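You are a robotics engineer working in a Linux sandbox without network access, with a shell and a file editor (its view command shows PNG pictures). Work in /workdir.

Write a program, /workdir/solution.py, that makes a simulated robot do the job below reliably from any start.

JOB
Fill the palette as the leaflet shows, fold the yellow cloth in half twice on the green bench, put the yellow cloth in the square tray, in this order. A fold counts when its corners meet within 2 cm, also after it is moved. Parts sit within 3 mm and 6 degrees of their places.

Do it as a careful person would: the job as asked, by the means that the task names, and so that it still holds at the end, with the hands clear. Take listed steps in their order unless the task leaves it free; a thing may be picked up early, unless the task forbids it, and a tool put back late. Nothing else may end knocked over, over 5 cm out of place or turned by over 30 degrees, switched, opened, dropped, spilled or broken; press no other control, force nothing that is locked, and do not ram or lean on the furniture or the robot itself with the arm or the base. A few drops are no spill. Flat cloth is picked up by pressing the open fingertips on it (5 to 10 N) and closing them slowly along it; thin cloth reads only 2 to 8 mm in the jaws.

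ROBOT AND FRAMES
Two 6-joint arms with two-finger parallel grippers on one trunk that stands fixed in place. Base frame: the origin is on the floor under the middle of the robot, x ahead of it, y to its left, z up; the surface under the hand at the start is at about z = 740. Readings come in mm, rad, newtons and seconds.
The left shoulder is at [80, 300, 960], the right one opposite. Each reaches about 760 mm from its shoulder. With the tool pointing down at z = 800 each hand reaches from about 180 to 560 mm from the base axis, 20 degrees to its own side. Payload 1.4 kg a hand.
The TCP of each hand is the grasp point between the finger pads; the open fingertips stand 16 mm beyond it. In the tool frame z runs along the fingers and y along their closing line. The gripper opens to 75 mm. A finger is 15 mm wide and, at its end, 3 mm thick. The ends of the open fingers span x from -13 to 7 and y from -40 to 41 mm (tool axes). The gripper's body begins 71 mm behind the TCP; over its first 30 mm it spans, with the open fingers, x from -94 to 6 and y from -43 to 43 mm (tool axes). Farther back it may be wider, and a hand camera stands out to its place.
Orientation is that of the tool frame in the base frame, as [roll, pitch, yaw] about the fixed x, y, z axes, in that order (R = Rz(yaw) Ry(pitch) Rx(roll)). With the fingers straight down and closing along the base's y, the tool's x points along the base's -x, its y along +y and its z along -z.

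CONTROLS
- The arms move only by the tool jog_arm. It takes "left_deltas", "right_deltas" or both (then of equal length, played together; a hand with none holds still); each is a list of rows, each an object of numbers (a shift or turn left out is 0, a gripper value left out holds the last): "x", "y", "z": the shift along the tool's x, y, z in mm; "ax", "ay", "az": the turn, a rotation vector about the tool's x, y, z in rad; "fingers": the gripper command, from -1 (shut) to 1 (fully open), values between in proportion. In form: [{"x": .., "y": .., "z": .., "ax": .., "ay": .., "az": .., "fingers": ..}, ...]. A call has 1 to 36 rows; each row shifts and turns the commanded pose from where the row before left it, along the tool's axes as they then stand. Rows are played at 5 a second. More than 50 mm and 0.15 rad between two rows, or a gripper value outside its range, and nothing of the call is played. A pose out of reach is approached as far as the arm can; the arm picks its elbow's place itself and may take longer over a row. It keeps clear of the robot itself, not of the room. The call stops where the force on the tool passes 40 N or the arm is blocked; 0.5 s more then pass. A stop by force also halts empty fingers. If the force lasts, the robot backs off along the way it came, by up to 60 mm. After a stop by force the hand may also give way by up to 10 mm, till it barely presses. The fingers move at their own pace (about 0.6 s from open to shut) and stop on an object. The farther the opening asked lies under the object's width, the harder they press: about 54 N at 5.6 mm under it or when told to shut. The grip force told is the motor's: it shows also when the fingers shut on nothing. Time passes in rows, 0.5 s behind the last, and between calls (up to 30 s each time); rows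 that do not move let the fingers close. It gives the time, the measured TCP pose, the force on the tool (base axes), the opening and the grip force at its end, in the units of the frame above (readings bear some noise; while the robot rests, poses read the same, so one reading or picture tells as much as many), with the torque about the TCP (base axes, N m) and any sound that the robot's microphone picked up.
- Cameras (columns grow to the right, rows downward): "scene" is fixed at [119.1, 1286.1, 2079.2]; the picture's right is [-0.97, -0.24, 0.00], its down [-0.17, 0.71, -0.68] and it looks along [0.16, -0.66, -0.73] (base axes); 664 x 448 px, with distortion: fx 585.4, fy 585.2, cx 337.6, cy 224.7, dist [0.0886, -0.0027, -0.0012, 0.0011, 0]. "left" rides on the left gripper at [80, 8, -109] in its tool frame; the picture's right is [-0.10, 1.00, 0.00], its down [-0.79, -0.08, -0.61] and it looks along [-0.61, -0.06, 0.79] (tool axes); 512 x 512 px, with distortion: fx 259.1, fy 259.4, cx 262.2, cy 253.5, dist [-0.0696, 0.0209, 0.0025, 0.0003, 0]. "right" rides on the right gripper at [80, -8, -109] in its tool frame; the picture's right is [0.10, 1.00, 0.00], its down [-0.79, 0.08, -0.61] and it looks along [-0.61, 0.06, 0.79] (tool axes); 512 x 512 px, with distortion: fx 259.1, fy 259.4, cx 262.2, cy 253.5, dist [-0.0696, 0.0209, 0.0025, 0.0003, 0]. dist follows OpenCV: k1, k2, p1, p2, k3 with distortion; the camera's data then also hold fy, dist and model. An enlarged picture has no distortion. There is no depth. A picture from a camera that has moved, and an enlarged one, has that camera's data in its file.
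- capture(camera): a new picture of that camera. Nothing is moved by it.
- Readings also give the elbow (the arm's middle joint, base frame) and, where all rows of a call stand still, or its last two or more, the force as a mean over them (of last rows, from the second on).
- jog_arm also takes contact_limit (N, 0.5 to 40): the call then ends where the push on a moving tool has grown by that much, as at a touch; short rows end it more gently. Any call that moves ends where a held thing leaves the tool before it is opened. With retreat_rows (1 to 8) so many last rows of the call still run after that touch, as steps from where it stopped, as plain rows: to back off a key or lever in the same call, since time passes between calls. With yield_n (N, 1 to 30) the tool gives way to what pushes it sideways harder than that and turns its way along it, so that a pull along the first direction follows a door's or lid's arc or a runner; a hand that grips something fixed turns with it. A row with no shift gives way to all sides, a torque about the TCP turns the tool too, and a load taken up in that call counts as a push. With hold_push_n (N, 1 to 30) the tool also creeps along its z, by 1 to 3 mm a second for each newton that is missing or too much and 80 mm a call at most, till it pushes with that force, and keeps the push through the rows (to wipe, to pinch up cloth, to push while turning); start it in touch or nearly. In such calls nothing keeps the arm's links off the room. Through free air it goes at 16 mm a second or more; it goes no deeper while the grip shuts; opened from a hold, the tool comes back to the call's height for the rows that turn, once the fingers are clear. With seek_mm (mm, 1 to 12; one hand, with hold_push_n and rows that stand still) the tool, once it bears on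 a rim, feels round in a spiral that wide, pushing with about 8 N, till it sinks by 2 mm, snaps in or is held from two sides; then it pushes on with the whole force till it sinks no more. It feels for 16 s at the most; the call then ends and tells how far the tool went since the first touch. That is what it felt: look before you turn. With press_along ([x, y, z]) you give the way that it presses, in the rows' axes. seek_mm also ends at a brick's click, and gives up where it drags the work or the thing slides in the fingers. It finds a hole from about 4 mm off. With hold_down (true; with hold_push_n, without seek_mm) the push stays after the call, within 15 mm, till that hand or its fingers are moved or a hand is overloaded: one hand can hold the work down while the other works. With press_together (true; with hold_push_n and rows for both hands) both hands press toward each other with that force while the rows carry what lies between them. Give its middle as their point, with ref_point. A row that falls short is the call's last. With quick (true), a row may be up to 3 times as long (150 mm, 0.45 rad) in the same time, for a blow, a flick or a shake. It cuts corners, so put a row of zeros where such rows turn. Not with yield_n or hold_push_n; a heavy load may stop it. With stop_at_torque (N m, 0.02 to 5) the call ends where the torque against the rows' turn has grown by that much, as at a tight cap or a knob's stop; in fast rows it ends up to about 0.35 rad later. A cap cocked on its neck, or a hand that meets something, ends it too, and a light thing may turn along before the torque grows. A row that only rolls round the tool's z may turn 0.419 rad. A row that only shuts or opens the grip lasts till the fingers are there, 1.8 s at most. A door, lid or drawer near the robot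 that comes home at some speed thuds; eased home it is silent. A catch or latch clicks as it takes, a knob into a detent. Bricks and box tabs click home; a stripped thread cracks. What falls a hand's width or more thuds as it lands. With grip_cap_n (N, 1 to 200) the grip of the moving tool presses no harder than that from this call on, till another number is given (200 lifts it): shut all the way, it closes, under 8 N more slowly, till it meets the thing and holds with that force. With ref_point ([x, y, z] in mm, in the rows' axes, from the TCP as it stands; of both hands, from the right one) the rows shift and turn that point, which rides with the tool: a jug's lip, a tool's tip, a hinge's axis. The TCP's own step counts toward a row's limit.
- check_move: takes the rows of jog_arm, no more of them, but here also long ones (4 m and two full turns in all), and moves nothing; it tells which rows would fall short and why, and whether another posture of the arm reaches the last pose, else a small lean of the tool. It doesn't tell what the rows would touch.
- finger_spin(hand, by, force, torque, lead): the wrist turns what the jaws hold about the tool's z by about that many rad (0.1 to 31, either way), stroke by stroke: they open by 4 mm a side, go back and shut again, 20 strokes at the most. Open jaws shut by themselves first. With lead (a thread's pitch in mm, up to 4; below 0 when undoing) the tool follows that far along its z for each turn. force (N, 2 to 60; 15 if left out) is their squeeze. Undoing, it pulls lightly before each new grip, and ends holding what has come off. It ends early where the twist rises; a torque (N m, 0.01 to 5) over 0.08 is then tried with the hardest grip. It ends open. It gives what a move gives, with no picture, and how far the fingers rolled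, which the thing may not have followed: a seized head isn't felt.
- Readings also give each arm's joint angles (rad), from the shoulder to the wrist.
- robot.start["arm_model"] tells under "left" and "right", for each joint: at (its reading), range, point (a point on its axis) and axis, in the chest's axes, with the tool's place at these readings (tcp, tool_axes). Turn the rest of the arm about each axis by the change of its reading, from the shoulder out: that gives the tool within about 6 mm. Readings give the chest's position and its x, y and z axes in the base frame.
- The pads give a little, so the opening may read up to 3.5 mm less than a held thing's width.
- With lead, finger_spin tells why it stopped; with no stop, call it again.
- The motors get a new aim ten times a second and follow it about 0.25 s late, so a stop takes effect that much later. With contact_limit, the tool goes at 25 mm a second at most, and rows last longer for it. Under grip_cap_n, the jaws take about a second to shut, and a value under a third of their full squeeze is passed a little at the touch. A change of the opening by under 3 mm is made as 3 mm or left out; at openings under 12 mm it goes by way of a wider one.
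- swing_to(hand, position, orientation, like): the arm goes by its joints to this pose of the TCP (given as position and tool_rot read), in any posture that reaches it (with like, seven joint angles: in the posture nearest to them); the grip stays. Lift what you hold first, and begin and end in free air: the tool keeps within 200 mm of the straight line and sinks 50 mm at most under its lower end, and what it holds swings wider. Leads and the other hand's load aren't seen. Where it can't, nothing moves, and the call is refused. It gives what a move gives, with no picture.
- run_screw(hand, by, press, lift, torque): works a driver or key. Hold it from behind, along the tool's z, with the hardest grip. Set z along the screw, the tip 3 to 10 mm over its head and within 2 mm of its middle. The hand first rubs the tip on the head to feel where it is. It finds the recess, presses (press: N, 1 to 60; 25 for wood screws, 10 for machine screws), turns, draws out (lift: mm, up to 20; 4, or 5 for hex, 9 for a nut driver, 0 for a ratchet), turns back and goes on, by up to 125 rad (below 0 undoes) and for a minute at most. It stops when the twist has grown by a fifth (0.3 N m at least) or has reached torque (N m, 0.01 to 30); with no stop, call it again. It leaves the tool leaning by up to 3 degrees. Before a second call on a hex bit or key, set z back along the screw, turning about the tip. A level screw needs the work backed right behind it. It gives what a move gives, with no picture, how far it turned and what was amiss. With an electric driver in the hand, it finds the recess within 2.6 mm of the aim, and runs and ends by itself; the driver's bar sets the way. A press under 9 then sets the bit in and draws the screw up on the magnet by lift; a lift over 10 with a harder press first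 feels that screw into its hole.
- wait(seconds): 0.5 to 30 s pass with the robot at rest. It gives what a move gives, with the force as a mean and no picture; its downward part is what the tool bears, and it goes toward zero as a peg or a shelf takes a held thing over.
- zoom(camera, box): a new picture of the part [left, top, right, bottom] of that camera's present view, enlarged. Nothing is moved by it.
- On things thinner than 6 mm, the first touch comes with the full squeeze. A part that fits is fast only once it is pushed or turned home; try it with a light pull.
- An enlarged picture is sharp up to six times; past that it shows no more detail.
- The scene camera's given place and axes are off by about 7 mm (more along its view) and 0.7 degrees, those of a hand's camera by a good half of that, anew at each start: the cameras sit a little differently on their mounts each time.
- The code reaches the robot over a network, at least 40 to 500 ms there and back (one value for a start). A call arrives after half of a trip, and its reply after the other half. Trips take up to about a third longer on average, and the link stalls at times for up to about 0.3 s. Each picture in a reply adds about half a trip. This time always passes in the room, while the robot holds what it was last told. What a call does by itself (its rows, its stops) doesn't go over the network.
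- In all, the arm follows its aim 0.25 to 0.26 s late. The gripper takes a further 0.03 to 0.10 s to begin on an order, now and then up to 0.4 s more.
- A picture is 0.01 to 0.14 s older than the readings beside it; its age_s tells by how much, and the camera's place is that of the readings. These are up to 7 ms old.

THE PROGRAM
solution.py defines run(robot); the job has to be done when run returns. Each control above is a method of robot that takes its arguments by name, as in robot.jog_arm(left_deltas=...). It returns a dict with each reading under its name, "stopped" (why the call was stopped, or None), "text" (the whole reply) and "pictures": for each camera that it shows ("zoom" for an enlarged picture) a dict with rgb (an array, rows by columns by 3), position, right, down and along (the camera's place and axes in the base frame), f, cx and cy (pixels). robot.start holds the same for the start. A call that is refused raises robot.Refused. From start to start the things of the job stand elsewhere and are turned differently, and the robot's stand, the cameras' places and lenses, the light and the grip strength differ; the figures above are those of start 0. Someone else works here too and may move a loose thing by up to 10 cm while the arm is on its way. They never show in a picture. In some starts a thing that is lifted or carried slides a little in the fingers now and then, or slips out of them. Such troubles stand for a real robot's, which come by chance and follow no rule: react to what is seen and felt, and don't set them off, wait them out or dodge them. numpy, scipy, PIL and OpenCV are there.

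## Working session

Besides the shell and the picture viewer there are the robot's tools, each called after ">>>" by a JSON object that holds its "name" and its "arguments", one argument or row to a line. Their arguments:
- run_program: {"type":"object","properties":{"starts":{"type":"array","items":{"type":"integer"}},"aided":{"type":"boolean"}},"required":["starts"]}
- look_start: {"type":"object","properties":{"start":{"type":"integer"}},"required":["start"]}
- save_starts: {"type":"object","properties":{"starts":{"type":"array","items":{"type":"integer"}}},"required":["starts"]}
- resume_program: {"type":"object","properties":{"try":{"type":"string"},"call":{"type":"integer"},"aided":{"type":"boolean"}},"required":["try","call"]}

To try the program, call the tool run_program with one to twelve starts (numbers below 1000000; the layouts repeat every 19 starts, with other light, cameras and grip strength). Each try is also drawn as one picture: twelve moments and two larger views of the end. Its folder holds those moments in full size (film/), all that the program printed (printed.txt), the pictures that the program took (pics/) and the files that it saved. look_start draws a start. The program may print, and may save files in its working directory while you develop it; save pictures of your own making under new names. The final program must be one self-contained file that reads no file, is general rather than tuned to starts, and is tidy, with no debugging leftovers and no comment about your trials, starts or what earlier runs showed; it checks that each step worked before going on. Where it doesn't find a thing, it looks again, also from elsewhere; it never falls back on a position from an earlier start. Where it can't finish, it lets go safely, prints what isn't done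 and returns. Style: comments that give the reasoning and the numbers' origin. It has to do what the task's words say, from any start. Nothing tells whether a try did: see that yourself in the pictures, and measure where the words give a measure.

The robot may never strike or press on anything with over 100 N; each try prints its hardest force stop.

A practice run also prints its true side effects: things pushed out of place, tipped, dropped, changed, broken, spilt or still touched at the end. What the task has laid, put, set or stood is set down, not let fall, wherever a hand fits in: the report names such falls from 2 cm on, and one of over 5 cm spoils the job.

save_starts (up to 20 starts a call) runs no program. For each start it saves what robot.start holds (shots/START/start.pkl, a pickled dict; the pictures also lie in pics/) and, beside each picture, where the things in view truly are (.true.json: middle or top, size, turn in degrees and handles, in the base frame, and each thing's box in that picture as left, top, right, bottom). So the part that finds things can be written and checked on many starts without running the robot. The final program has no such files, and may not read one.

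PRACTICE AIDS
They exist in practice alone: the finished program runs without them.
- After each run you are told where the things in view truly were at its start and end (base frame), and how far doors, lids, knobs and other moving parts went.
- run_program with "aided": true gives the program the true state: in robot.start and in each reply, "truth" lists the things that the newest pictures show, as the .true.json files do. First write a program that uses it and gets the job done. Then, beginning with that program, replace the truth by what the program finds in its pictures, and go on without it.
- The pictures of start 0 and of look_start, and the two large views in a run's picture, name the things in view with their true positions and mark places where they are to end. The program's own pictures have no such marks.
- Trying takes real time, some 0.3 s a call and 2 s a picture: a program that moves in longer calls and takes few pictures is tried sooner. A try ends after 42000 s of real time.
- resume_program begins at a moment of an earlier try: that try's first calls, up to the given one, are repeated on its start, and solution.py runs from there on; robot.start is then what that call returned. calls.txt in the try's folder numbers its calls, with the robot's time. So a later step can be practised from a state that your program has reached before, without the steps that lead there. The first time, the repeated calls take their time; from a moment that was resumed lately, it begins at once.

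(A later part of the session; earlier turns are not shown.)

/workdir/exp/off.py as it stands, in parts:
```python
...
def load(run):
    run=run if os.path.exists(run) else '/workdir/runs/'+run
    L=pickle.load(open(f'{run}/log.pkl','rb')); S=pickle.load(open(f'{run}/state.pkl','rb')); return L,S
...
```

View /workdir/v/a.png

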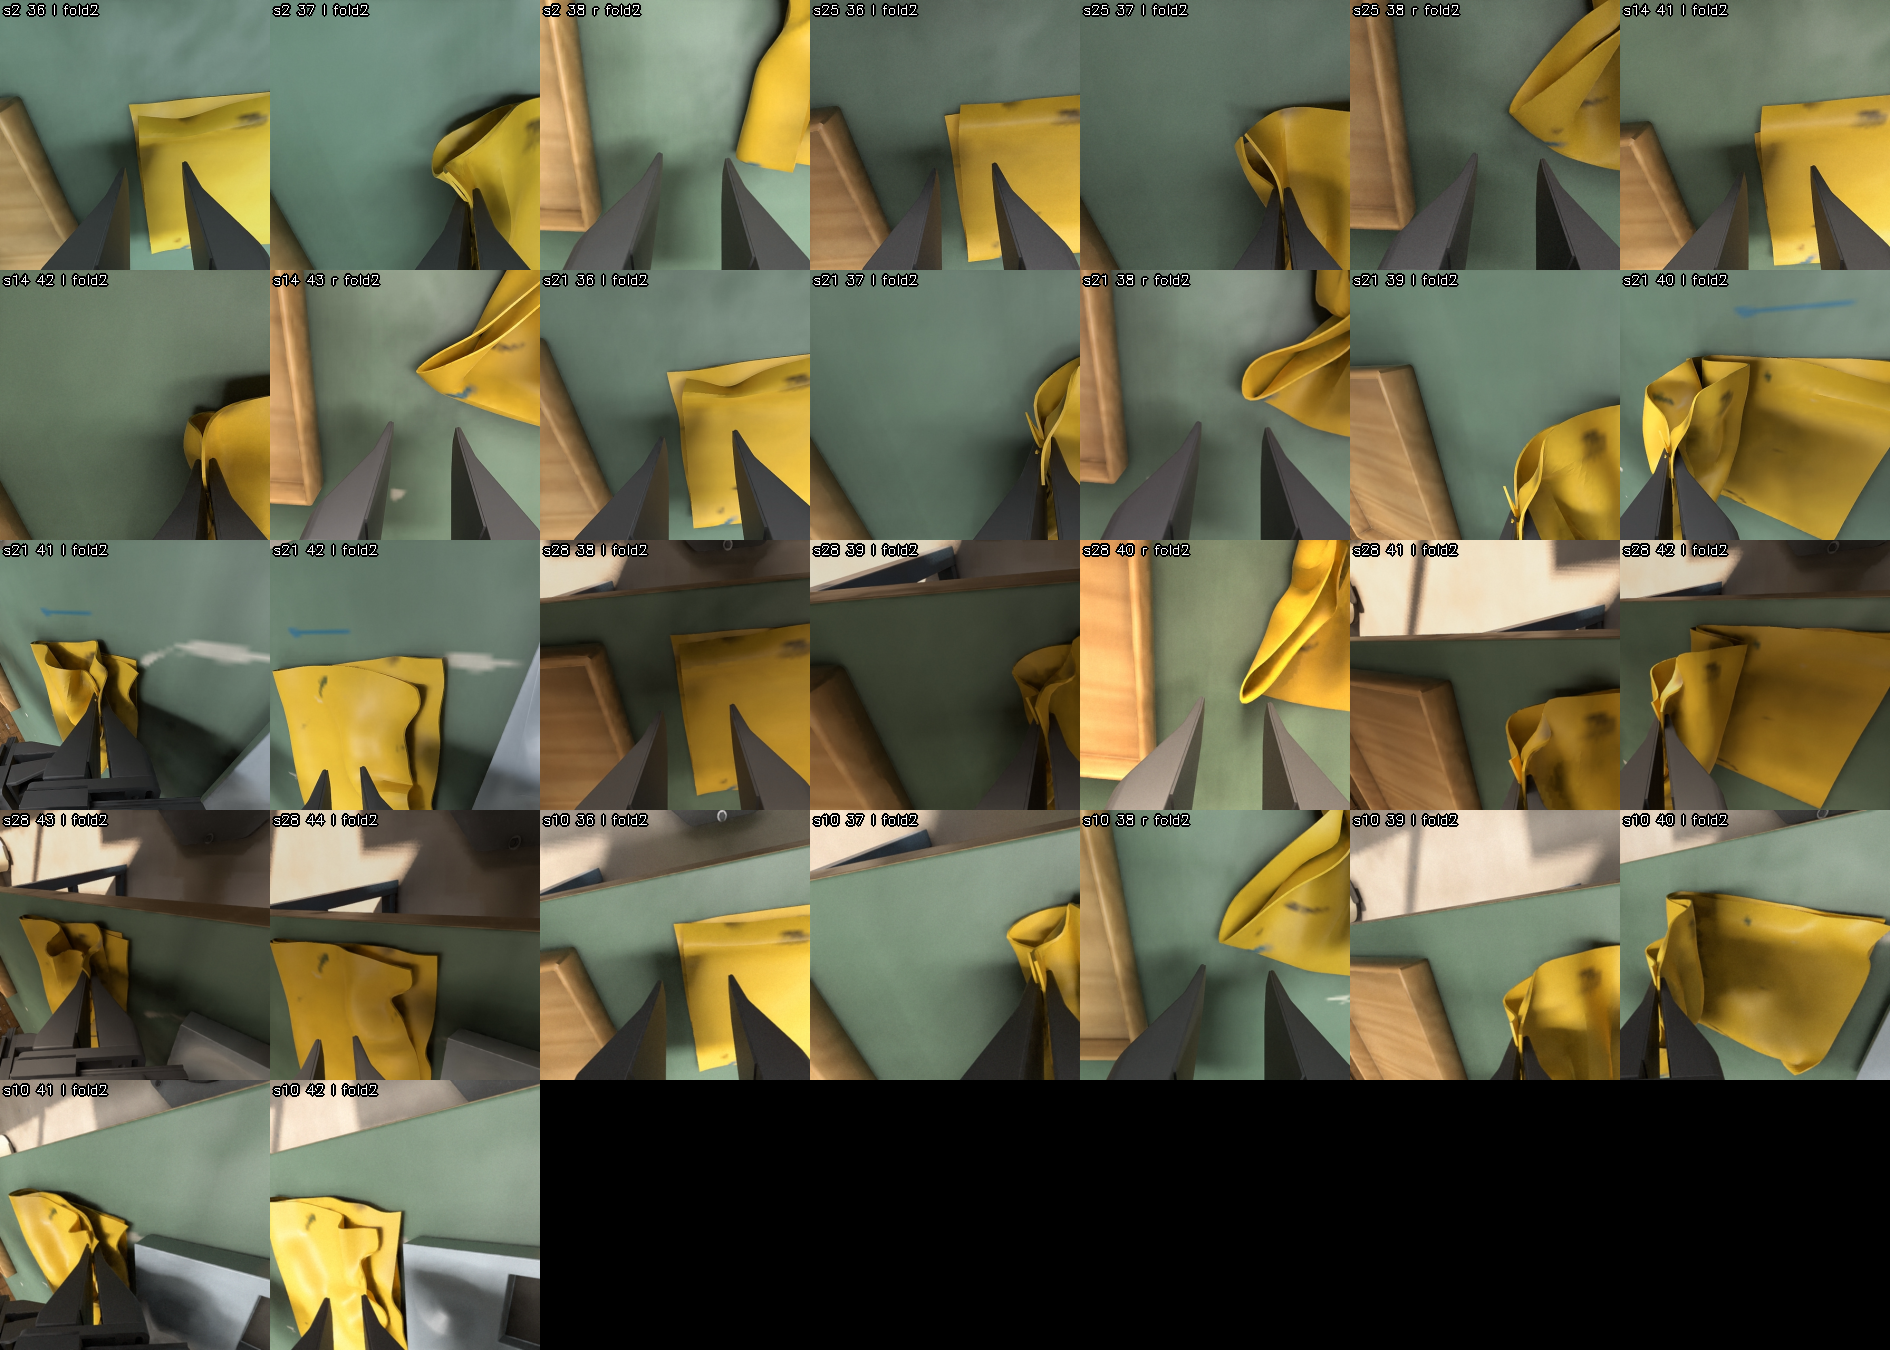

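```bash
cd /workdir && cat src/60_clothsee.py
```

```text
# ------------------------------------------------------------------ seeing the cloth

SIDE = 308.0           # of the square cloth, measured on pictures of it spread out
CLOTH_TOP = BENCH + 1.5


class Tip:
    """A point of the cloth's outline in one picture, as it would lie if it were flat on the bench."""

    def __init__(self, view, one, other):
        """`one` and `other` are the outline's points on its two sides, from the tip outward."""
        lines = []
        for side in (one[3:], other[3:]):
            middle = side.mean(0)
            along = np.linalg.svd(side - middle)[2][0]
            lines.append((middle, along * np.sign(along @ (side[-1] - side[0]))))
        (a, self.first), (b, self.second) = lines
        meet = a + self.first * np.linalg.lstsq(np.column_stack([self.first, -self.second]), b - a, rcond=None)[0][0]
        self.blunt = norm(meet - one[0])
        self.bent = max(np.std(np.cross(side - middle, along)[:, 2]) for side, (middle, along) in zip((one[3:], other[3:]), lines))
        self.point = meet if self.blunt < 3 else one[0]
        self.inward = unit(self.first + self.second)
        self.angle = np.arccos(np.clip(self.first @ self.second, -1, 1))
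        self.view = view
        # A real corner that lies flat is square, straight to 0.25 mm and sharp to 1.5 mm; the end of a fold is rounder.
        self.doubt = (abs(self.angle - np.pi / 2) / (35 * DEG) + max(0, self.bent - 0.25) / 0.5 + max(0, self.blunt - 1.5) / 1.5)


def tips_in(view, reach=22):
    """The pointed parts of the cloth's outline, each judged by `reach` mm on both sides."""
    yellow = cv2.morphologyEx(materials(view)[2].astype(np.uint8), cv2.MORPH_OPEN, np.ones((2, 2), np.uint8))
    clear = cv2.erode(view.clear_of_hand().astype(np.uint8), np.ones((5, 5), np.uint8), borderValue=0)
    tips = []
    for contour in cv2.findContours(yellow, cv2.RETR_EXTERNAL, cv2.CHAIN_APPROX_NONE)[0]:
        if cv2.contourArea(contour) < 1000:
            continue
        pixels = ndimage.gaussian_filter1d(contour[:, 0].astype(float), 1.0, axis=0, mode="wrap")
        points = view.on_plane(pixels, CLOTH_TOP)
        run = np.r_[0, np.cumsum(norm(np.diff(points, axis=0)))]
        steps = np.arange(0, run[-1], 1.0)
        free = np.interp(steps, run, sample(clear, pixels)) > 0.99
        points = np.column_stack([np.interp(steps, run, column) for column in points.T])
        sense = np.sign(np.cross(points, np.roll(points, -1, axis=0))[:, 2].sum())
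        turn = 0
        for span in (reach // 3, reach):
            back, ahead = points - np.roll(points, span, axis=0), np.roll(points, -span, axis=0) - points
            turn = turn + sense * np.arctan2(np.cross(back, ahead)[:, 2], (back * ahead).sum(1)) / 2
        peaks = (turn == ndimage.maximum_filter1d(turn, reach, mode="wrap")) & (turn > 45 * DEG)
        for index in np.flatnonzero(peaks & ndimage.minimum_filter1d(free, reach + 1, mode="wrap")):
            sides = [(index + way * np.arange(reach)) % len(points) for way in (-1, 1)]
            tips.append(Tip(view, *(points[side[free[side]]] for side in sides)))
    return tips


def crossing(sightings):
    """Where the rays (view, point on the bench) meet, and by how much they miss that place."""
    across = [np.eye(3) - np.outer(ray, ray) for ray in (unit(point - view.pose[:3, 3]) for view, point in sightings)]
    points = [point for _, point in sightings]
    lowest = 0.003 * np.outer(UP, UP)  # a lone ray ends on the bench
    meet = np.linalg.solve(sum(across) + lowest, sum(A @ point for A, point in zip(across, points)) + lowest @ points[0])
    return meet, max(norm(A @ (meet - point)) for A, point in zip(across, points))


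class Corner:
    """Where the rays to some tips meet, and how doubtful it is that a real corner lies flat there."""

    def __init__(self, tips):
        self.point, self.miss = crossing([(tip.view, tip.point) for tip in tips])
        self.height = self.point[2] - CLOTH_TOP
        self.inward = unit(sum(tip.inward for tip in tips))
        lone = len({tip.view.arm for tip in tips}) == 1
        self.doubt = np.median([tip.doubt for tip in tips]) + max(0, self.height - 6) / 15 + 0.7 * lone
        self.point[2] = BENCH


class End:
    """A place to take the cloth by: a `flat` corner, or else something pointed. Its merit tells how likely a corner is in it."""

    def __init__(self, point, inward, merit, flat=False, height=0.0):
        self.point, self.inward, self.merit, self.flat, self.height = point, inward, merit, flat, max(height, 0)


class Cloth:
    """The cloth as pictures from several places show it."""

    grid = Grid((100, -600), (800, 600), 2.0)

    def __init__(self, views):
        grid = self.grid
        yellow, other = np.zeros((2,) + grid.shape)
        for view in views:
            mask = ndimage.binary_fill_holes(materials(view)[2])
            yellow += view.from_above(mask, grid, CLOTH_TOP)
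            other += view.from_above(view.clear_of_hand(4) & ~mask, grid, CLOTH_TOP)
        self.mask = ndimage.binary_fill_holes(largest_part(ndimage.binary_opening(yellow > other + 0.4, iterations=2)))
        self.points = grid.points(BENCH)[self.mask]
        self.area = len(self.points) * grid.cell ** 2
        if self.area < 4000:
            raise Disturbed("the cloth is nowhere to be seen")
        self.middle = self.points.mean(0)
        self.whole = (yellow + other)[ndimage.binary_dilation(self.mask, iterations=2)].min() > 0.3
        to_cloth = depth_inside(~self.mask, grid.cell)
        tips = sorted((tip for view in views for tip in tips_in(view) if grid.sample(to_cloth, tip.point[None])[0] < 25), key=lambda tip: tip.doubt)
        self.corners = []
        while tips:
            same = [tips.pop(0)]
            for tip in sorted(tips, key=lambda tip: norm(tip.point - same[0].point)):
                joined = Corner(same + [tip])
                if all(tip.view is not each.view for each in same) and tip.inward @ same[0].inward > 0.6 and joined.miss < 5 and -12 < joined.height < 50:
                    same.append(tip)
                    tips.remove(tip)
            if all(norm(Corner(same).point - corner.point) > 12 for corner in self.corners):
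                self.corners.append(Corner(same))

    def frame(self):
        """The corners of the smallest rectangle round the cloth: near right, far right, far left, near left."""
        box = np.array([at_height(xy, BENCH) for xy in cv2.boxPoints(cv2.minAreaRect(self.points[:, :2].astype(np.float32)))])
        return np.array(sorted(box, key=lambda corner: heading(corner - box.mean(0))))

    def lies_as(self, length, width):
        """Whether the outline fills a rectangle of about that size; the round of a fold adds some millimetres."""
        frame = self.frame()
        sides = np.sort(norm(frame[:2] - frame[1:3]))
        return np.abs(sides - [width + 5, length + 5]).max() < 25 and self.area > 0.8 * sides.prod()

    def corner_near(self, point, within):
        return min((corner for corner in self.corners if norm(corner.point - point) < within), key=lambda corner: corner.doubt, default=None)

    def ends(self):
        """Flat corners, the narrow lobes that the corners of a heap roll up into, and what else is pointed."""
        grid, places, ends = self.grid, self.grid.points(BENCH), []
        # A disc of 30 mm radius that is moved about in the outline gets within 13 mm of a square corner.
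        core = depth_inside(self.mask, grid.cell) > 30
        beyond = (depth_inside(~core, grid.cell) - 30) * self.mask
        labels, count = ndimage.label(beyond > 4)
        for cell in ndimage.maximum_position(beyond, labels, range(1, count + 1)):
            if beyond[cell] > 15 and core.any():
                point = places[cell]
                last = places[(labels == labels[cell]) & (beyond > beyond[cell] - 15)].mean(0)
                inward = unit(min(places[core], key=lambda place: norm(place - last)) - last)
                ends.append(End(last + inward * ((point - last) @ inward), inward, min(beyond[cell], 45) / 30))
        for corner in self.corners:
            wedge = corner.point + 55 * np.array([level(heading(corner.inward) + turn) for turn in (-0.5, 0, 0.5)])
            flat = corner.doubt < 2 and grid.sample(self.mask, wedge).min() > 0.5
            merit = np.interp(corner.doubt, [0.6, 2, 6], [1.5, 0.6, 0.2]) if flat else np.interp(corner.doubt, [2, 6], [0.5, 0.2])
            rivals = [end for end in ends if norm(end.point - corner.point) < 35]
            if all(end.merit < merit for end in rivals):
                ends = [end for end in ends if end not in rivals] + [End(corner.point, corner.inward, merit, flat, corner.height)]
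        return ends


def see_cloth(rig, middle):
    """Both hands look down on the cloth, on its near part and on its far part."""
    draw_back(rig)
    for _ in range(3):
        views = []
        for x in np.clip(middle[0] + np.array([-105, 10]), [255, 300], [400, 470]):
            places = {arm: np.array([x, np.clip(middle[1], -130, 130) + arm.side * 150, 1000]) for arm in rig.arms}
            rig.move_both({arm: [leaning(arm, place, 0.0)] for arm, place in places.items()}, opening=JAW)
            views += [rig.look(arm, middle, 470) for arm in rig.arms]
        cloth = Cloth(views)
        if cloth.whole and norm(cloth.middle - middle) < 110:
            break
        middle = cloth.middle
    return cloth


def yellow_near(view, point, reach):
    """The places level with a point, and within a reach of it, at which a picture shows the nearest piece of cloth."""
    grid, z = Grid(point - reach, point + reach, 0.6), max(point[2], CLOTH_TOP)
    places = grid.points(z)
    distance = norm(places - point)
    yellow = ndimage.binary_opening(view.from_above(materials(view)[2], grid, z) > 0.5, iterations=2) & (distance < reach)
    labels, _ = ndimage.label(yellow)
    return places[yellow & (labels == labels.flat[np.where(yellow, distance, np.inf).argmin()])]


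def outermost(view, point, outward, reach, band=np.inf):
    """The cloth's last point along a direction, near a point and within a band about the line through it; or None."""
    places = yellow_near(view, point, reach)
    places = places[abs((places - point) @ np.cross(UP, outward)) < band]
    if len(places) < 50:
        return None
    along = places @ outward
    last = places[along > along.max() - 0.7].mean(0)
    return last if norm(last - point) < reach - 4 else None
```

```bash
cd /workdir && cat exp/off.py; python3 - <<'E'
import pickle
L=pickle.load(open('/workdir/runs/050_start21/log.pkl','rb'))
print(L[40]['truth']['yellow cloth'])
E
```

```text
"offline helpers"
import sys,glob,os
sys.path.insert(0,'/workdir/exp'); from sheet import sheet
for f in sorted(glob.glob('/workdir/src/[1-8]*.py')): exec(compile(open(f).read(),f,'exec'))
import pickle,time
np.set_printoptions(precision=1,suppress=True,linewidth=200)
def load(run):
    run=run if os.path.exists(run) else '/workdir/runs/'+run
    L=pickle.load(open(f'{run}/log.pkl','rb')); S=pickle.load(open(f'{run}/state.pkl','rb')); return L,S
_st=pickle.load(open('/workdir/shots/0/start.pkl','rb'))
def mkarm(l):
    a=Arm(l['cam'],_st); a.given_mount=l['given']; e=np.r_[l['errors'],np.zeros(len(USUAL_ERRORS)-len(l['errors']))]; a.set_errors(e); a.white_balance=l['wb']; return a
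def mkview(l,a=None):
    a=a or mkarm(l); a.read=l['read']; a.width=l['width']; return View(l['pic'],a)
def bgr(v): return np.ascontiguousarray(v.colour.clip(0,255).astype('u1')[:,:,::-1])
def truth_pose(t): return pose(t['centre'],rot_z(t['yaw']*DEG))
{'name': 'yellow cloth', 'centre': [341.0, 119.0, 778.0], 'corners': [[428.0, 77.0, 755.0], [425.0, 212.0, 742.0], [269.0, 206.0, 749.0], [271.0, 56.0, 754.0]], 'top_z': 881.0, 'own_corners': [[281.0, 212.0, 748.0], [306.0, 127.0, 859.0], [286.0, 111.0, 849.0], [269.0, 206.0, 749.0]], 'lies_open': 0.24}
```

```bash
cd /workdir && cat > exp/u.py <<'E'
"fold position in the fold-2 pictures: u.py RUN starts"
import pickle,sys,numpy as np
for s in sys.argv[2:]:
    L=pickle.load(open(f'/workdir/runs/{sys.argv[1]}_start{s}/log.pkl','rb')); print('==',s)
    for i,l in enumerate(L):
        if l['tag'] in('fold2','stack') and 'poses' in l:
            t=l['truth']['yellow cloth']; C=np.array(t['corners']); m=C.mean(0); C=C[np.argsort(np.arctan2(*(C-m).T[[1,0]]))]
            tips=[(T[:3,3]+16*T[:3,2]).round().astype(int).tolist() for T in l['poses'].values()]
            print(i,l['cam'][0],C.astype(int).tolist(),'u',int(C[3,1]-C[0,1]),int(C[2,1]-C[1,1]),'top',int(t['top_z']),tips)
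E
python3 exp/u.py 050 19 6 9 10 21 28 2 25
```

```text
== 19
38 l [[262, -104, 742], [402, -116, 742], [428, 203, 741], [277, 216, 746]] u 320 319 top 757 [[268, -94, 786], [392, -249, 850]]
39 l [[240, -62, 760], [385, -120, 746], [423, 194, 741], [270, 203, 743]] u 265 314 top 768 [[279, -67, 756], [392, -249, 850]]
40 r [[247, -52, 749], [395, -97, 784], [423, 194, 741], [270, 203, 743]] u 255 291 top 786 [[283, -55, 776], [382, -104, 785]]
41 l [[243, -48, 776], [398, -34, 758], [429, 185, 741], [277, 200, 742]] u 248 219 top 811 [[283, -48, 799], [389, -26, 786]]
42 l [[264, 47, 750], [423, 46, 757], [427, 192, 741], [274, 198, 742]] u 151 146 top 865 [[294, 103, 839], [400, 96, 844]]
43 l [[270, 61, 750], [427, 60, 743], [425, 199, 741], [274, 198, 746]] u 137 139 top 786 [[306, 176, 755], [411, 154, 766]]
44 l [[269, 59, 745], [427, 58, 741], [424, 203, 753], [266, 205, 743]] u 146 145 top 769 [[310, 218, 810], [402, 60, 863]]
45 l [[269, 59, 745], [427, 58, 741], [424, 203, 753], [266, 205, 743]] u 146 145 top 769 [[282, 200, 799], [400, 59, 866]]
46 l [[269, 59, 745], [427, 58, 741], [424, 203, 753], [266, 205, 743]] u 146 145 top 769 [[293, 189, 797], [400, 59, 866]]
47 l [[269, 59, 745], [427, 58, 741], [424, 203, 753], [264, 206, 744]] u 147 145 top 768 [[282, 201, 800], [400, 59, 867]]
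48 l [[269, 59, 745], [427, 58, 741], [424, 203, 753], [264, 206, 744]] u 147 145 top 768 [[290, 189, 798], [400, 59, 867]]
49 l [[269, 59, 745], [427, 58, 741], [424, 203, 753], [264, 206, 744]] u 147 145 top 768 [[257, 279, 1000], [254, -21, 1000]]
50 r [[269, 59, 745], [427, 58, 741], [424, 203, 753], [264, 206, 744]] u 147 145 top 768 [[257, 279, 1000], [254, -22, 1000]]
51 l [[269, 59, 745], [427, 58, 741], [424, 203, 753], [264, 206, 744]] u 147 145 top 768 [[368, 277, 1002], [368, -23, 1001]]
52 r [[269, 59, 745], [427, 58, 741], [424, 203, 753], [264, 206, 744]] u 147 145 top 768 [[368, 277, 1002], [368, -23, 1001]]
== 6
36 l [[264, -119, 745], [419, -124, 748], [433, 178, 744], [287, 197, 752]] u 316 302 top 763 [[292, -107, 786], [416, -259, 852]]
37 l [[258, -71, 750], [383, -130, 744], [422, 160, 759], [274, 178, 751]] u 249 290 top 776 [[292, -73, 753], [416, -259, 851]]
38 r [[263, -67, 770], [386, -125, 761], [422, 160, 759], [274, 178, 751]] u 245 285 top 795 [[295, -65, 777], [402, -114, 790]]
39 l [[263, -62, 793], [400, -56, 755], [422, 159, 759], [276, 182, 751]] u 244 215 top 818 [[295, -59, 801], [366, -53, 787]]
40 l [[257, 22, 741], [415, 21, 751], [422, 159, 759], [276, 182, 751]] u 160 138 top 876 [[304, 85, 840], [372, 78, 846]]
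41 l [[257, 34, 756], [417, 33, 741], [420, 160, 744], [277, 185, 743]] u 151 127 top 794 [[302, 155, 755], [374, 142, 766]]
42 l [[257, 32, 755], [417, 33, 741], [401, 192, 756], [265, 188, 742]] u 156 159 top 762 [[304, 198, 810], [368, 49, 864]]
43 l [[257, 32, 755], [417, 33, 741], [401, 192, 756], [265, 188, 742]] u 156 159 top 762 [[278, 182, 801], [367, 48, 866]]
44 l [[257, 32, 755], [417, 33, 741], [401, 192, 756], [265, 188, 742]] u 156 159 top 762 [[288, 170, 798], [367, 48, 866]]
45 l [[257, 32, 755], [417, 33, 741], [401, 192, 756], [263, 189, 741]] u 157 159 top 762 [[277, 180, 797], [367, 48, 866]]
46 l [[257, 32, 755], [417, 33, 741], [401, 192, 756], [263, 189, 741]] u 157 159 top 762 [[287, 169, 795], [367, 48, 867]]
47 l [[257, 32, 755], [417, 33, 741], [401, 192, 756], [263, 189, 741]] u 157 159 top 762 [[257, 260, 1000], [253, -40, 1001]]
48 r [[257, 32, 755], [417, 33, 741], [401, 192, 756], [263, 189, 741]] u 157 159 top 762 [[257, 260, 1000], [253, -40, 1001]]
49 l [[257, 32, 755], [417, 33, 741], [401, 192, 756], [263, 189, 741]] u 157 159 top 762 [[365, 258, 1002], [364, -39, 1003]]
50 r [[257, 32, 755], [417, 33, 741], [401, 192, 756], [263, 189, 741]] u 157 159 top 762 [[365, 258, 1002], [364, -39, 1003]]
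== 9
36 l [[273, -101, 741], [424, -98, 753], [426, 220, 741], [272, 215, 748]] u 316 318 top 758 [[306, -90, 786], [434, -233, 850]]
37 l [[269, -63, 756], [411, -100, 749], [424, 214, 742], [269, 208, 748]] u 271 314 top 768 [[305, -60, 754], [434, -233, 850]]
38 r [[267, -50, 765], [414, -93, 766], [424, 214, 742], [269, 208, 748]] u 258 307 top 792 [[307, -51, 775], [414, -91, 786]]
39 l [[276, -52, 781], [414, -39, 811], [429, 208, 742], [274, 207, 748]] u 259 247 top 813 [[308, -43, 798], [392, -30, 783]]
40 l [[269, 46, 757], [428, 51, 745], [429, 208, 742], [274, 207, 747]] u 161 157 top 872 [[305, 106, 841], [387, 104, 844]]
41 l [[271, 58, 758], [429, 67, 741], [428, 209, 742], [272, 208, 742]] u 150 142 top 793 [[304, 187, 753], [387, 173, 766]]
42 l [[270, 54, 751], [428, 67, 741], [428, 209, 742], [258, 209, 746]] u 155 142 top 759 [[303, 231, 807], [388, 79, 865]]
43 l [[270, 54, 751], [428, 67, 741], [428, 209, 742], [258, 209, 746]] u 155 142 top 759 [[261, 216, 803], [386, 78, 867]]
44 l [[270, 54, 751], [428, 67, 741], [428, 209, 742], [258, 209, 746]] u 155 142 top 759 [[274, 202, 804], [386, 78, 867]]
45 l [[270, 54, 751], [428, 67, 741], [428, 209, 742], [258, 209, 748]] u 155 142 top 759 [[260, 215, 799], [387, 78, 867]]
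46 l [[270, 54, 751], [428, 67, 741], [428, 209, 742], [258, 209, 748]] u 155 142 top 759 [[273, 203, 801], [387, 78, 868]]
47 l [[270, 54, 751], [428, 67, 741], [428, 209, 742], [258, 209, 748]] u 155 142 top 759 [[256, 280, 1000], [258, -18, 999]]
48 r [[270, 54, 751], [428, 67, 741], [428, 209, 742], [258, 209, 748]] u 155 142 top 759 [[256, 280, 1000], [258, -19, 999]]
49 l [[270, 54, 751], [428, 67, 741], [428, 209, 742], [258, 209, 748]] u 155 142 top 759 [[357, 280, 1000], [356, -21, 1004]]
50 r [[270, 54, 751], [428, 67, 741], [428, 209, 742], [258, 209, 748]] u 155 142 top 759 [[357, 280, 1000], [355, -22, 1003]]
== 10
36 l [[270, -102, 742], [423, -111, 747], [439, 191, 743], [299, 209, 749]] u 311 302 top 762 [[298, -92, 787], [417, -248, 849]]
37 l [[275, -66, 748], [393, -115, 752], [433, 181, 743], [296, 204, 749]] u 270 296 top 771 [[299, -55, 753], [417, -248, 849]]
38 r [[274, -60, 756], [395, -112, 757], [433, 181, 743], [296, 204, 749]] u 264 293 top 792 [[304, -50, 778], [407, -101, 785]]
39 l [[275, -51, 777], [404, -49, 789], [434, 179, 743], [297, 205, 749]] u 256 228 top 814 [[304, -43, 799], [379, -44, 785]]
40 l [[272, 45, 743], [430, 37, 746], [434, 179, 743], [297, 204, 749]] u 159 142 top 873 [[315, 101, 840], [385, 90, 846]]
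41 l [[275, 60, 761], [433, 52, 741], [434, 180, 744], [295, 206, 745]] u 146 128 top 791 [[318, 174, 753], [392, 159, 765]]
42 l [[273, 55, 756], [433, 52, 741], [415, 207, 753], [285, 208, 743]] u 153 155 top 767 [[320, 219, 807], [385, 67, 857]]
43 l [[273, 55, 756], [433, 52, 741], [415, 207, 753], [285, 208, 743]] u 153 155 top 767 [[294, 201, 795], [384, 64, 869]]
44 l [[273, 55, 756], [433, 52, 741], [415, 207, 753], [285, 208, 743]] u 153 155 top 767 [[304, 193, 794], [384, 64, 869]]
45 l [[273, 54, 756], [433, 51, 741], [415, 207, 753], [283, 208, 744]] u 154 156 top 767 [[293, 204, 790], [384, 64, 870]]
46 l [[273, 54, 756], [433, 51, 741], [415, 207, 753], [283, 208, 744]] u 154 156 top 767 [[303, 191, 790], [384, 64, 870]]
47 l [[273, 54, 756], [433, 51, 741], [415, 207, 753], [283, 208, 744]] u 154 156 top 767 [[263, 280, 998], [266, -22, 1002]]
48 r [[273, 54, 756], [433, 51, 741], [415, 207, 753], [283, 208, 744]] u 154 156 top 767 [[263, 280, 998], [267, -22, 1002]]
49 l [[273, 54, 756], [433, 51, 741], [415, 207, 753], [283, 208, 744]] u 154 156 top 767 [[379, 279, 1001], [378, -21, 1003]]
50 r [[273, 54, 756], [433, 51, 741], [415, 207, 753], [283, 208, 744]] u 154 156 top 767 [[379, 279, 1001], [379, -21, 1003]]
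== 21
36 l [[280, -97, 741], [425, -93, 756], [429, 224, 742], [276, 218, 750]] u 315 317 top 758 [[308, -82, 786], [441, -227, 854]]
37 l [[275, -42, 749], [393, -97, 754], [425, 212, 742], [269, 206, 749]] u 248 309 top 779 [[308, -50, 752], [442, -227, 854]]
38 r [[279, -43, 743], [396, -80, 777], [425, 212, 742], [269, 206, 749]] u 249 292 top 797 [[313, -41, 777], [414, -86, 786]]
39 l [[280, -38, 770], [408, -30, 765], [425, 212, 742], [270, 206, 749]] u 244 242 top 824 [[313, -37, 804], [379, -27, 773]]
40 l [[271, 56, 754], [428, 77, 755], [425, 212, 742], [269, 206, 749]] u 150 135 top 881 [[310, 106, 840], [368, 116, 855]]
41 l [[271, 64, 743], [428, 86, 741], [424, 213, 742], [272, 212, 748]] u 148 127 top 789 [[301, 178, 754], [367, 173, 766]]
42 l [[271, 64, 742], [428, 84, 756], [387, 248, 743], [254, 237, 745]] u 173 164 top 764 [[301, 223, 808], [369, 76, 861]]
43 l [[271, 64, 742], [428, 84, 756], [387, 248, 743], [254, 237, 745]] u 173 164 top 764 [[265, 213, 801], [369, 75, 866]]
44 l [[271, 64, 742], [428, 84, 756], [387, 248, 743], [254, 237, 745]] u 173 164 top 764 [[275, 200, 801], [370, 76, 866]]
45 l [[271, 64, 742], [428, 84, 756], [388, 248, 743], [253, 237, 746]] u 173 164 top 764 [[265, 212, 800], [370, 76, 866]]
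46 l [[271, 64, 742], [428, 84, 756], [388, 248, 743], [253, 237, 746]] u 173 164 top 764 [[276, 200, 802], [370, 76, 866]]
47 l [[271, 64, 742], [428, 84, 756], [388, 248, 743], [253, 237, 746]] u 173 164 top 764 [[256, 280, 1000], [254, -20, 1000]]
48 r [[271, 64, 742], [428, 84, 756], [388, 248, 743], [253, 237, 746]] u 173 164 top 764 [[256, 280, 1000], [255, -20, 1000]]
49 l [[271, 64, 742], [428, 84, 756], [388, 248, 743], [253, 237, 746]] u 173 164 top 764 [[354, 278, 1002], [354, -18, 1001]]
50 r [[271, 64, 742], [428, 84, 756], [388, 248, 743], [253, 237, 746]] u 173 164 top 764 [[354, 278, 1002], [355, -19, 1001]]
== 28
38 l [[265, -112, 741], [420, -109, 745], [416, 209, 741], [263, 208, 747]] u 320 318 top 755 [[300, -98, 788], [430, -241, 850]]
39 l [[272, -79, 744], [394, -117, 743], [410, 197, 741], [257, 193, 748]] u 272 314 top 769 [[295, -66, 753], [430, -241, 850]]
40 r [[267, -73, 756], [407, -92, 774], [410, 197, 741], [257, 193, 748]] u 266 289 top 789 [[297, -57, 777], [405, -98, 786]]
41 l [[269, -70, 775], [403, -40, 827], [412, 194, 742], [260, 193, 748]] u 263 234 top 827 [[297, -51, 798], [388, -25, 783]]
42 l [[260, 47, 746], [417, 51, 757], [412, 194, 742], [260, 192, 748]] u 145 143 top 887 [[296, 92, 840], [387, 96, 845]]
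43 l [[260, 47, 748], [417, 61, 753], [412, 194, 742], [258, 193, 744]] u 146 133 top 805 [[290, 162, 754], [382, 160, 766]]
44 l [[260, 47, 744], [417, 58, 752], [397, 229, 754], [254, 222, 745]] u 175 171 top 762 [[287, 205, 809], [383, 66, 862]]
45 l [[260, 47, 744], [417, 58, 752], [397, 229, 754], [254, 222, 745]] u 175 171 top 762 [[256, 197, 797], [381, 64, 866]]
46 l [[260, 47, 744], [417, 58, 752], [397, 229, 754], [254, 222, 745]] u 175 171 top 762 [[264, 184, 795], [381, 64, 866]]
47 l [[259, 48, 744], [415, 59, 752], [401, 229, 749], [253, 224, 744]] u 176 170 top 754 [[254, 197, 793], [382, 64, 867]]
48 l [[259, 48, 744], [415, 59, 752], [401, 229, 749], [253, 224, 744]] u 176 170 top 754 [[263, 184, 794], [382, 64, 867]]
49 l [[259, 48, 744], [415, 59, 752], [401, 229, 749], [253, 224, 744]] u 176 170 top 754 [[256, 269, 1000], [255, -32, 1001]]
50 r [[259, 48, 744], [415, 59, 752], [401, 229, 749], [253, 224, 744]] u 176 170 top 754 [[256, 269, 1000], [255, -32, 1001]]
51 l [[259, 48, 744], [415, 59, 752], [401, 229, 749], [253, 224, 744]] u 176 170 top 754 [[343, 268, 1001], [343, -31, 1003]]
52 r [[259, 48, 744], [415, 59, 752], [401, 229, 749], [253, 224, 744]] u 176 170 top 754 [[343, 268, 1001], [343, -31, 1003]]
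== 2
36 l [[264, -96, 742], [418, -100, 745], [427, 219, 742], [273, 217, 752]] u 313 319 top 759 [[292, -86, 785], [422, -230, 850]]
37 l [[265, -62, 755], [395, -94, 781], [423, 209, 742], [271, 211, 754]] u 273 303 top 788 [[287, -52, 771], [423, -230, 850]]
38 r [[267, -49, 770], [407, -57, 753], [423, 209, 742], [271, 211, 754]] u 260 266 top 790 [[289, -36, 776], [401, -89, 785]]
== 25
36 l [[272, -115, 744], [419, -113, 756], [430, 204, 741], [276, 209, 747]] u 324 317 top 756 [[295, -105, 786], [430, -252, 850]]
37 l [[262, -79, 768], [397, -113, 757], [429, 200, 741], [274, 203, 746]] u 282 313 top 777 [[296, -69, 768], [430, -252, 850]]
38 r [[266, -69, 751], [385, -107, 761], [429, 200, 741], [274, 203, 746]] u 272 307 top 783 [[295, -53, 775], [409, -106, 784]]
```

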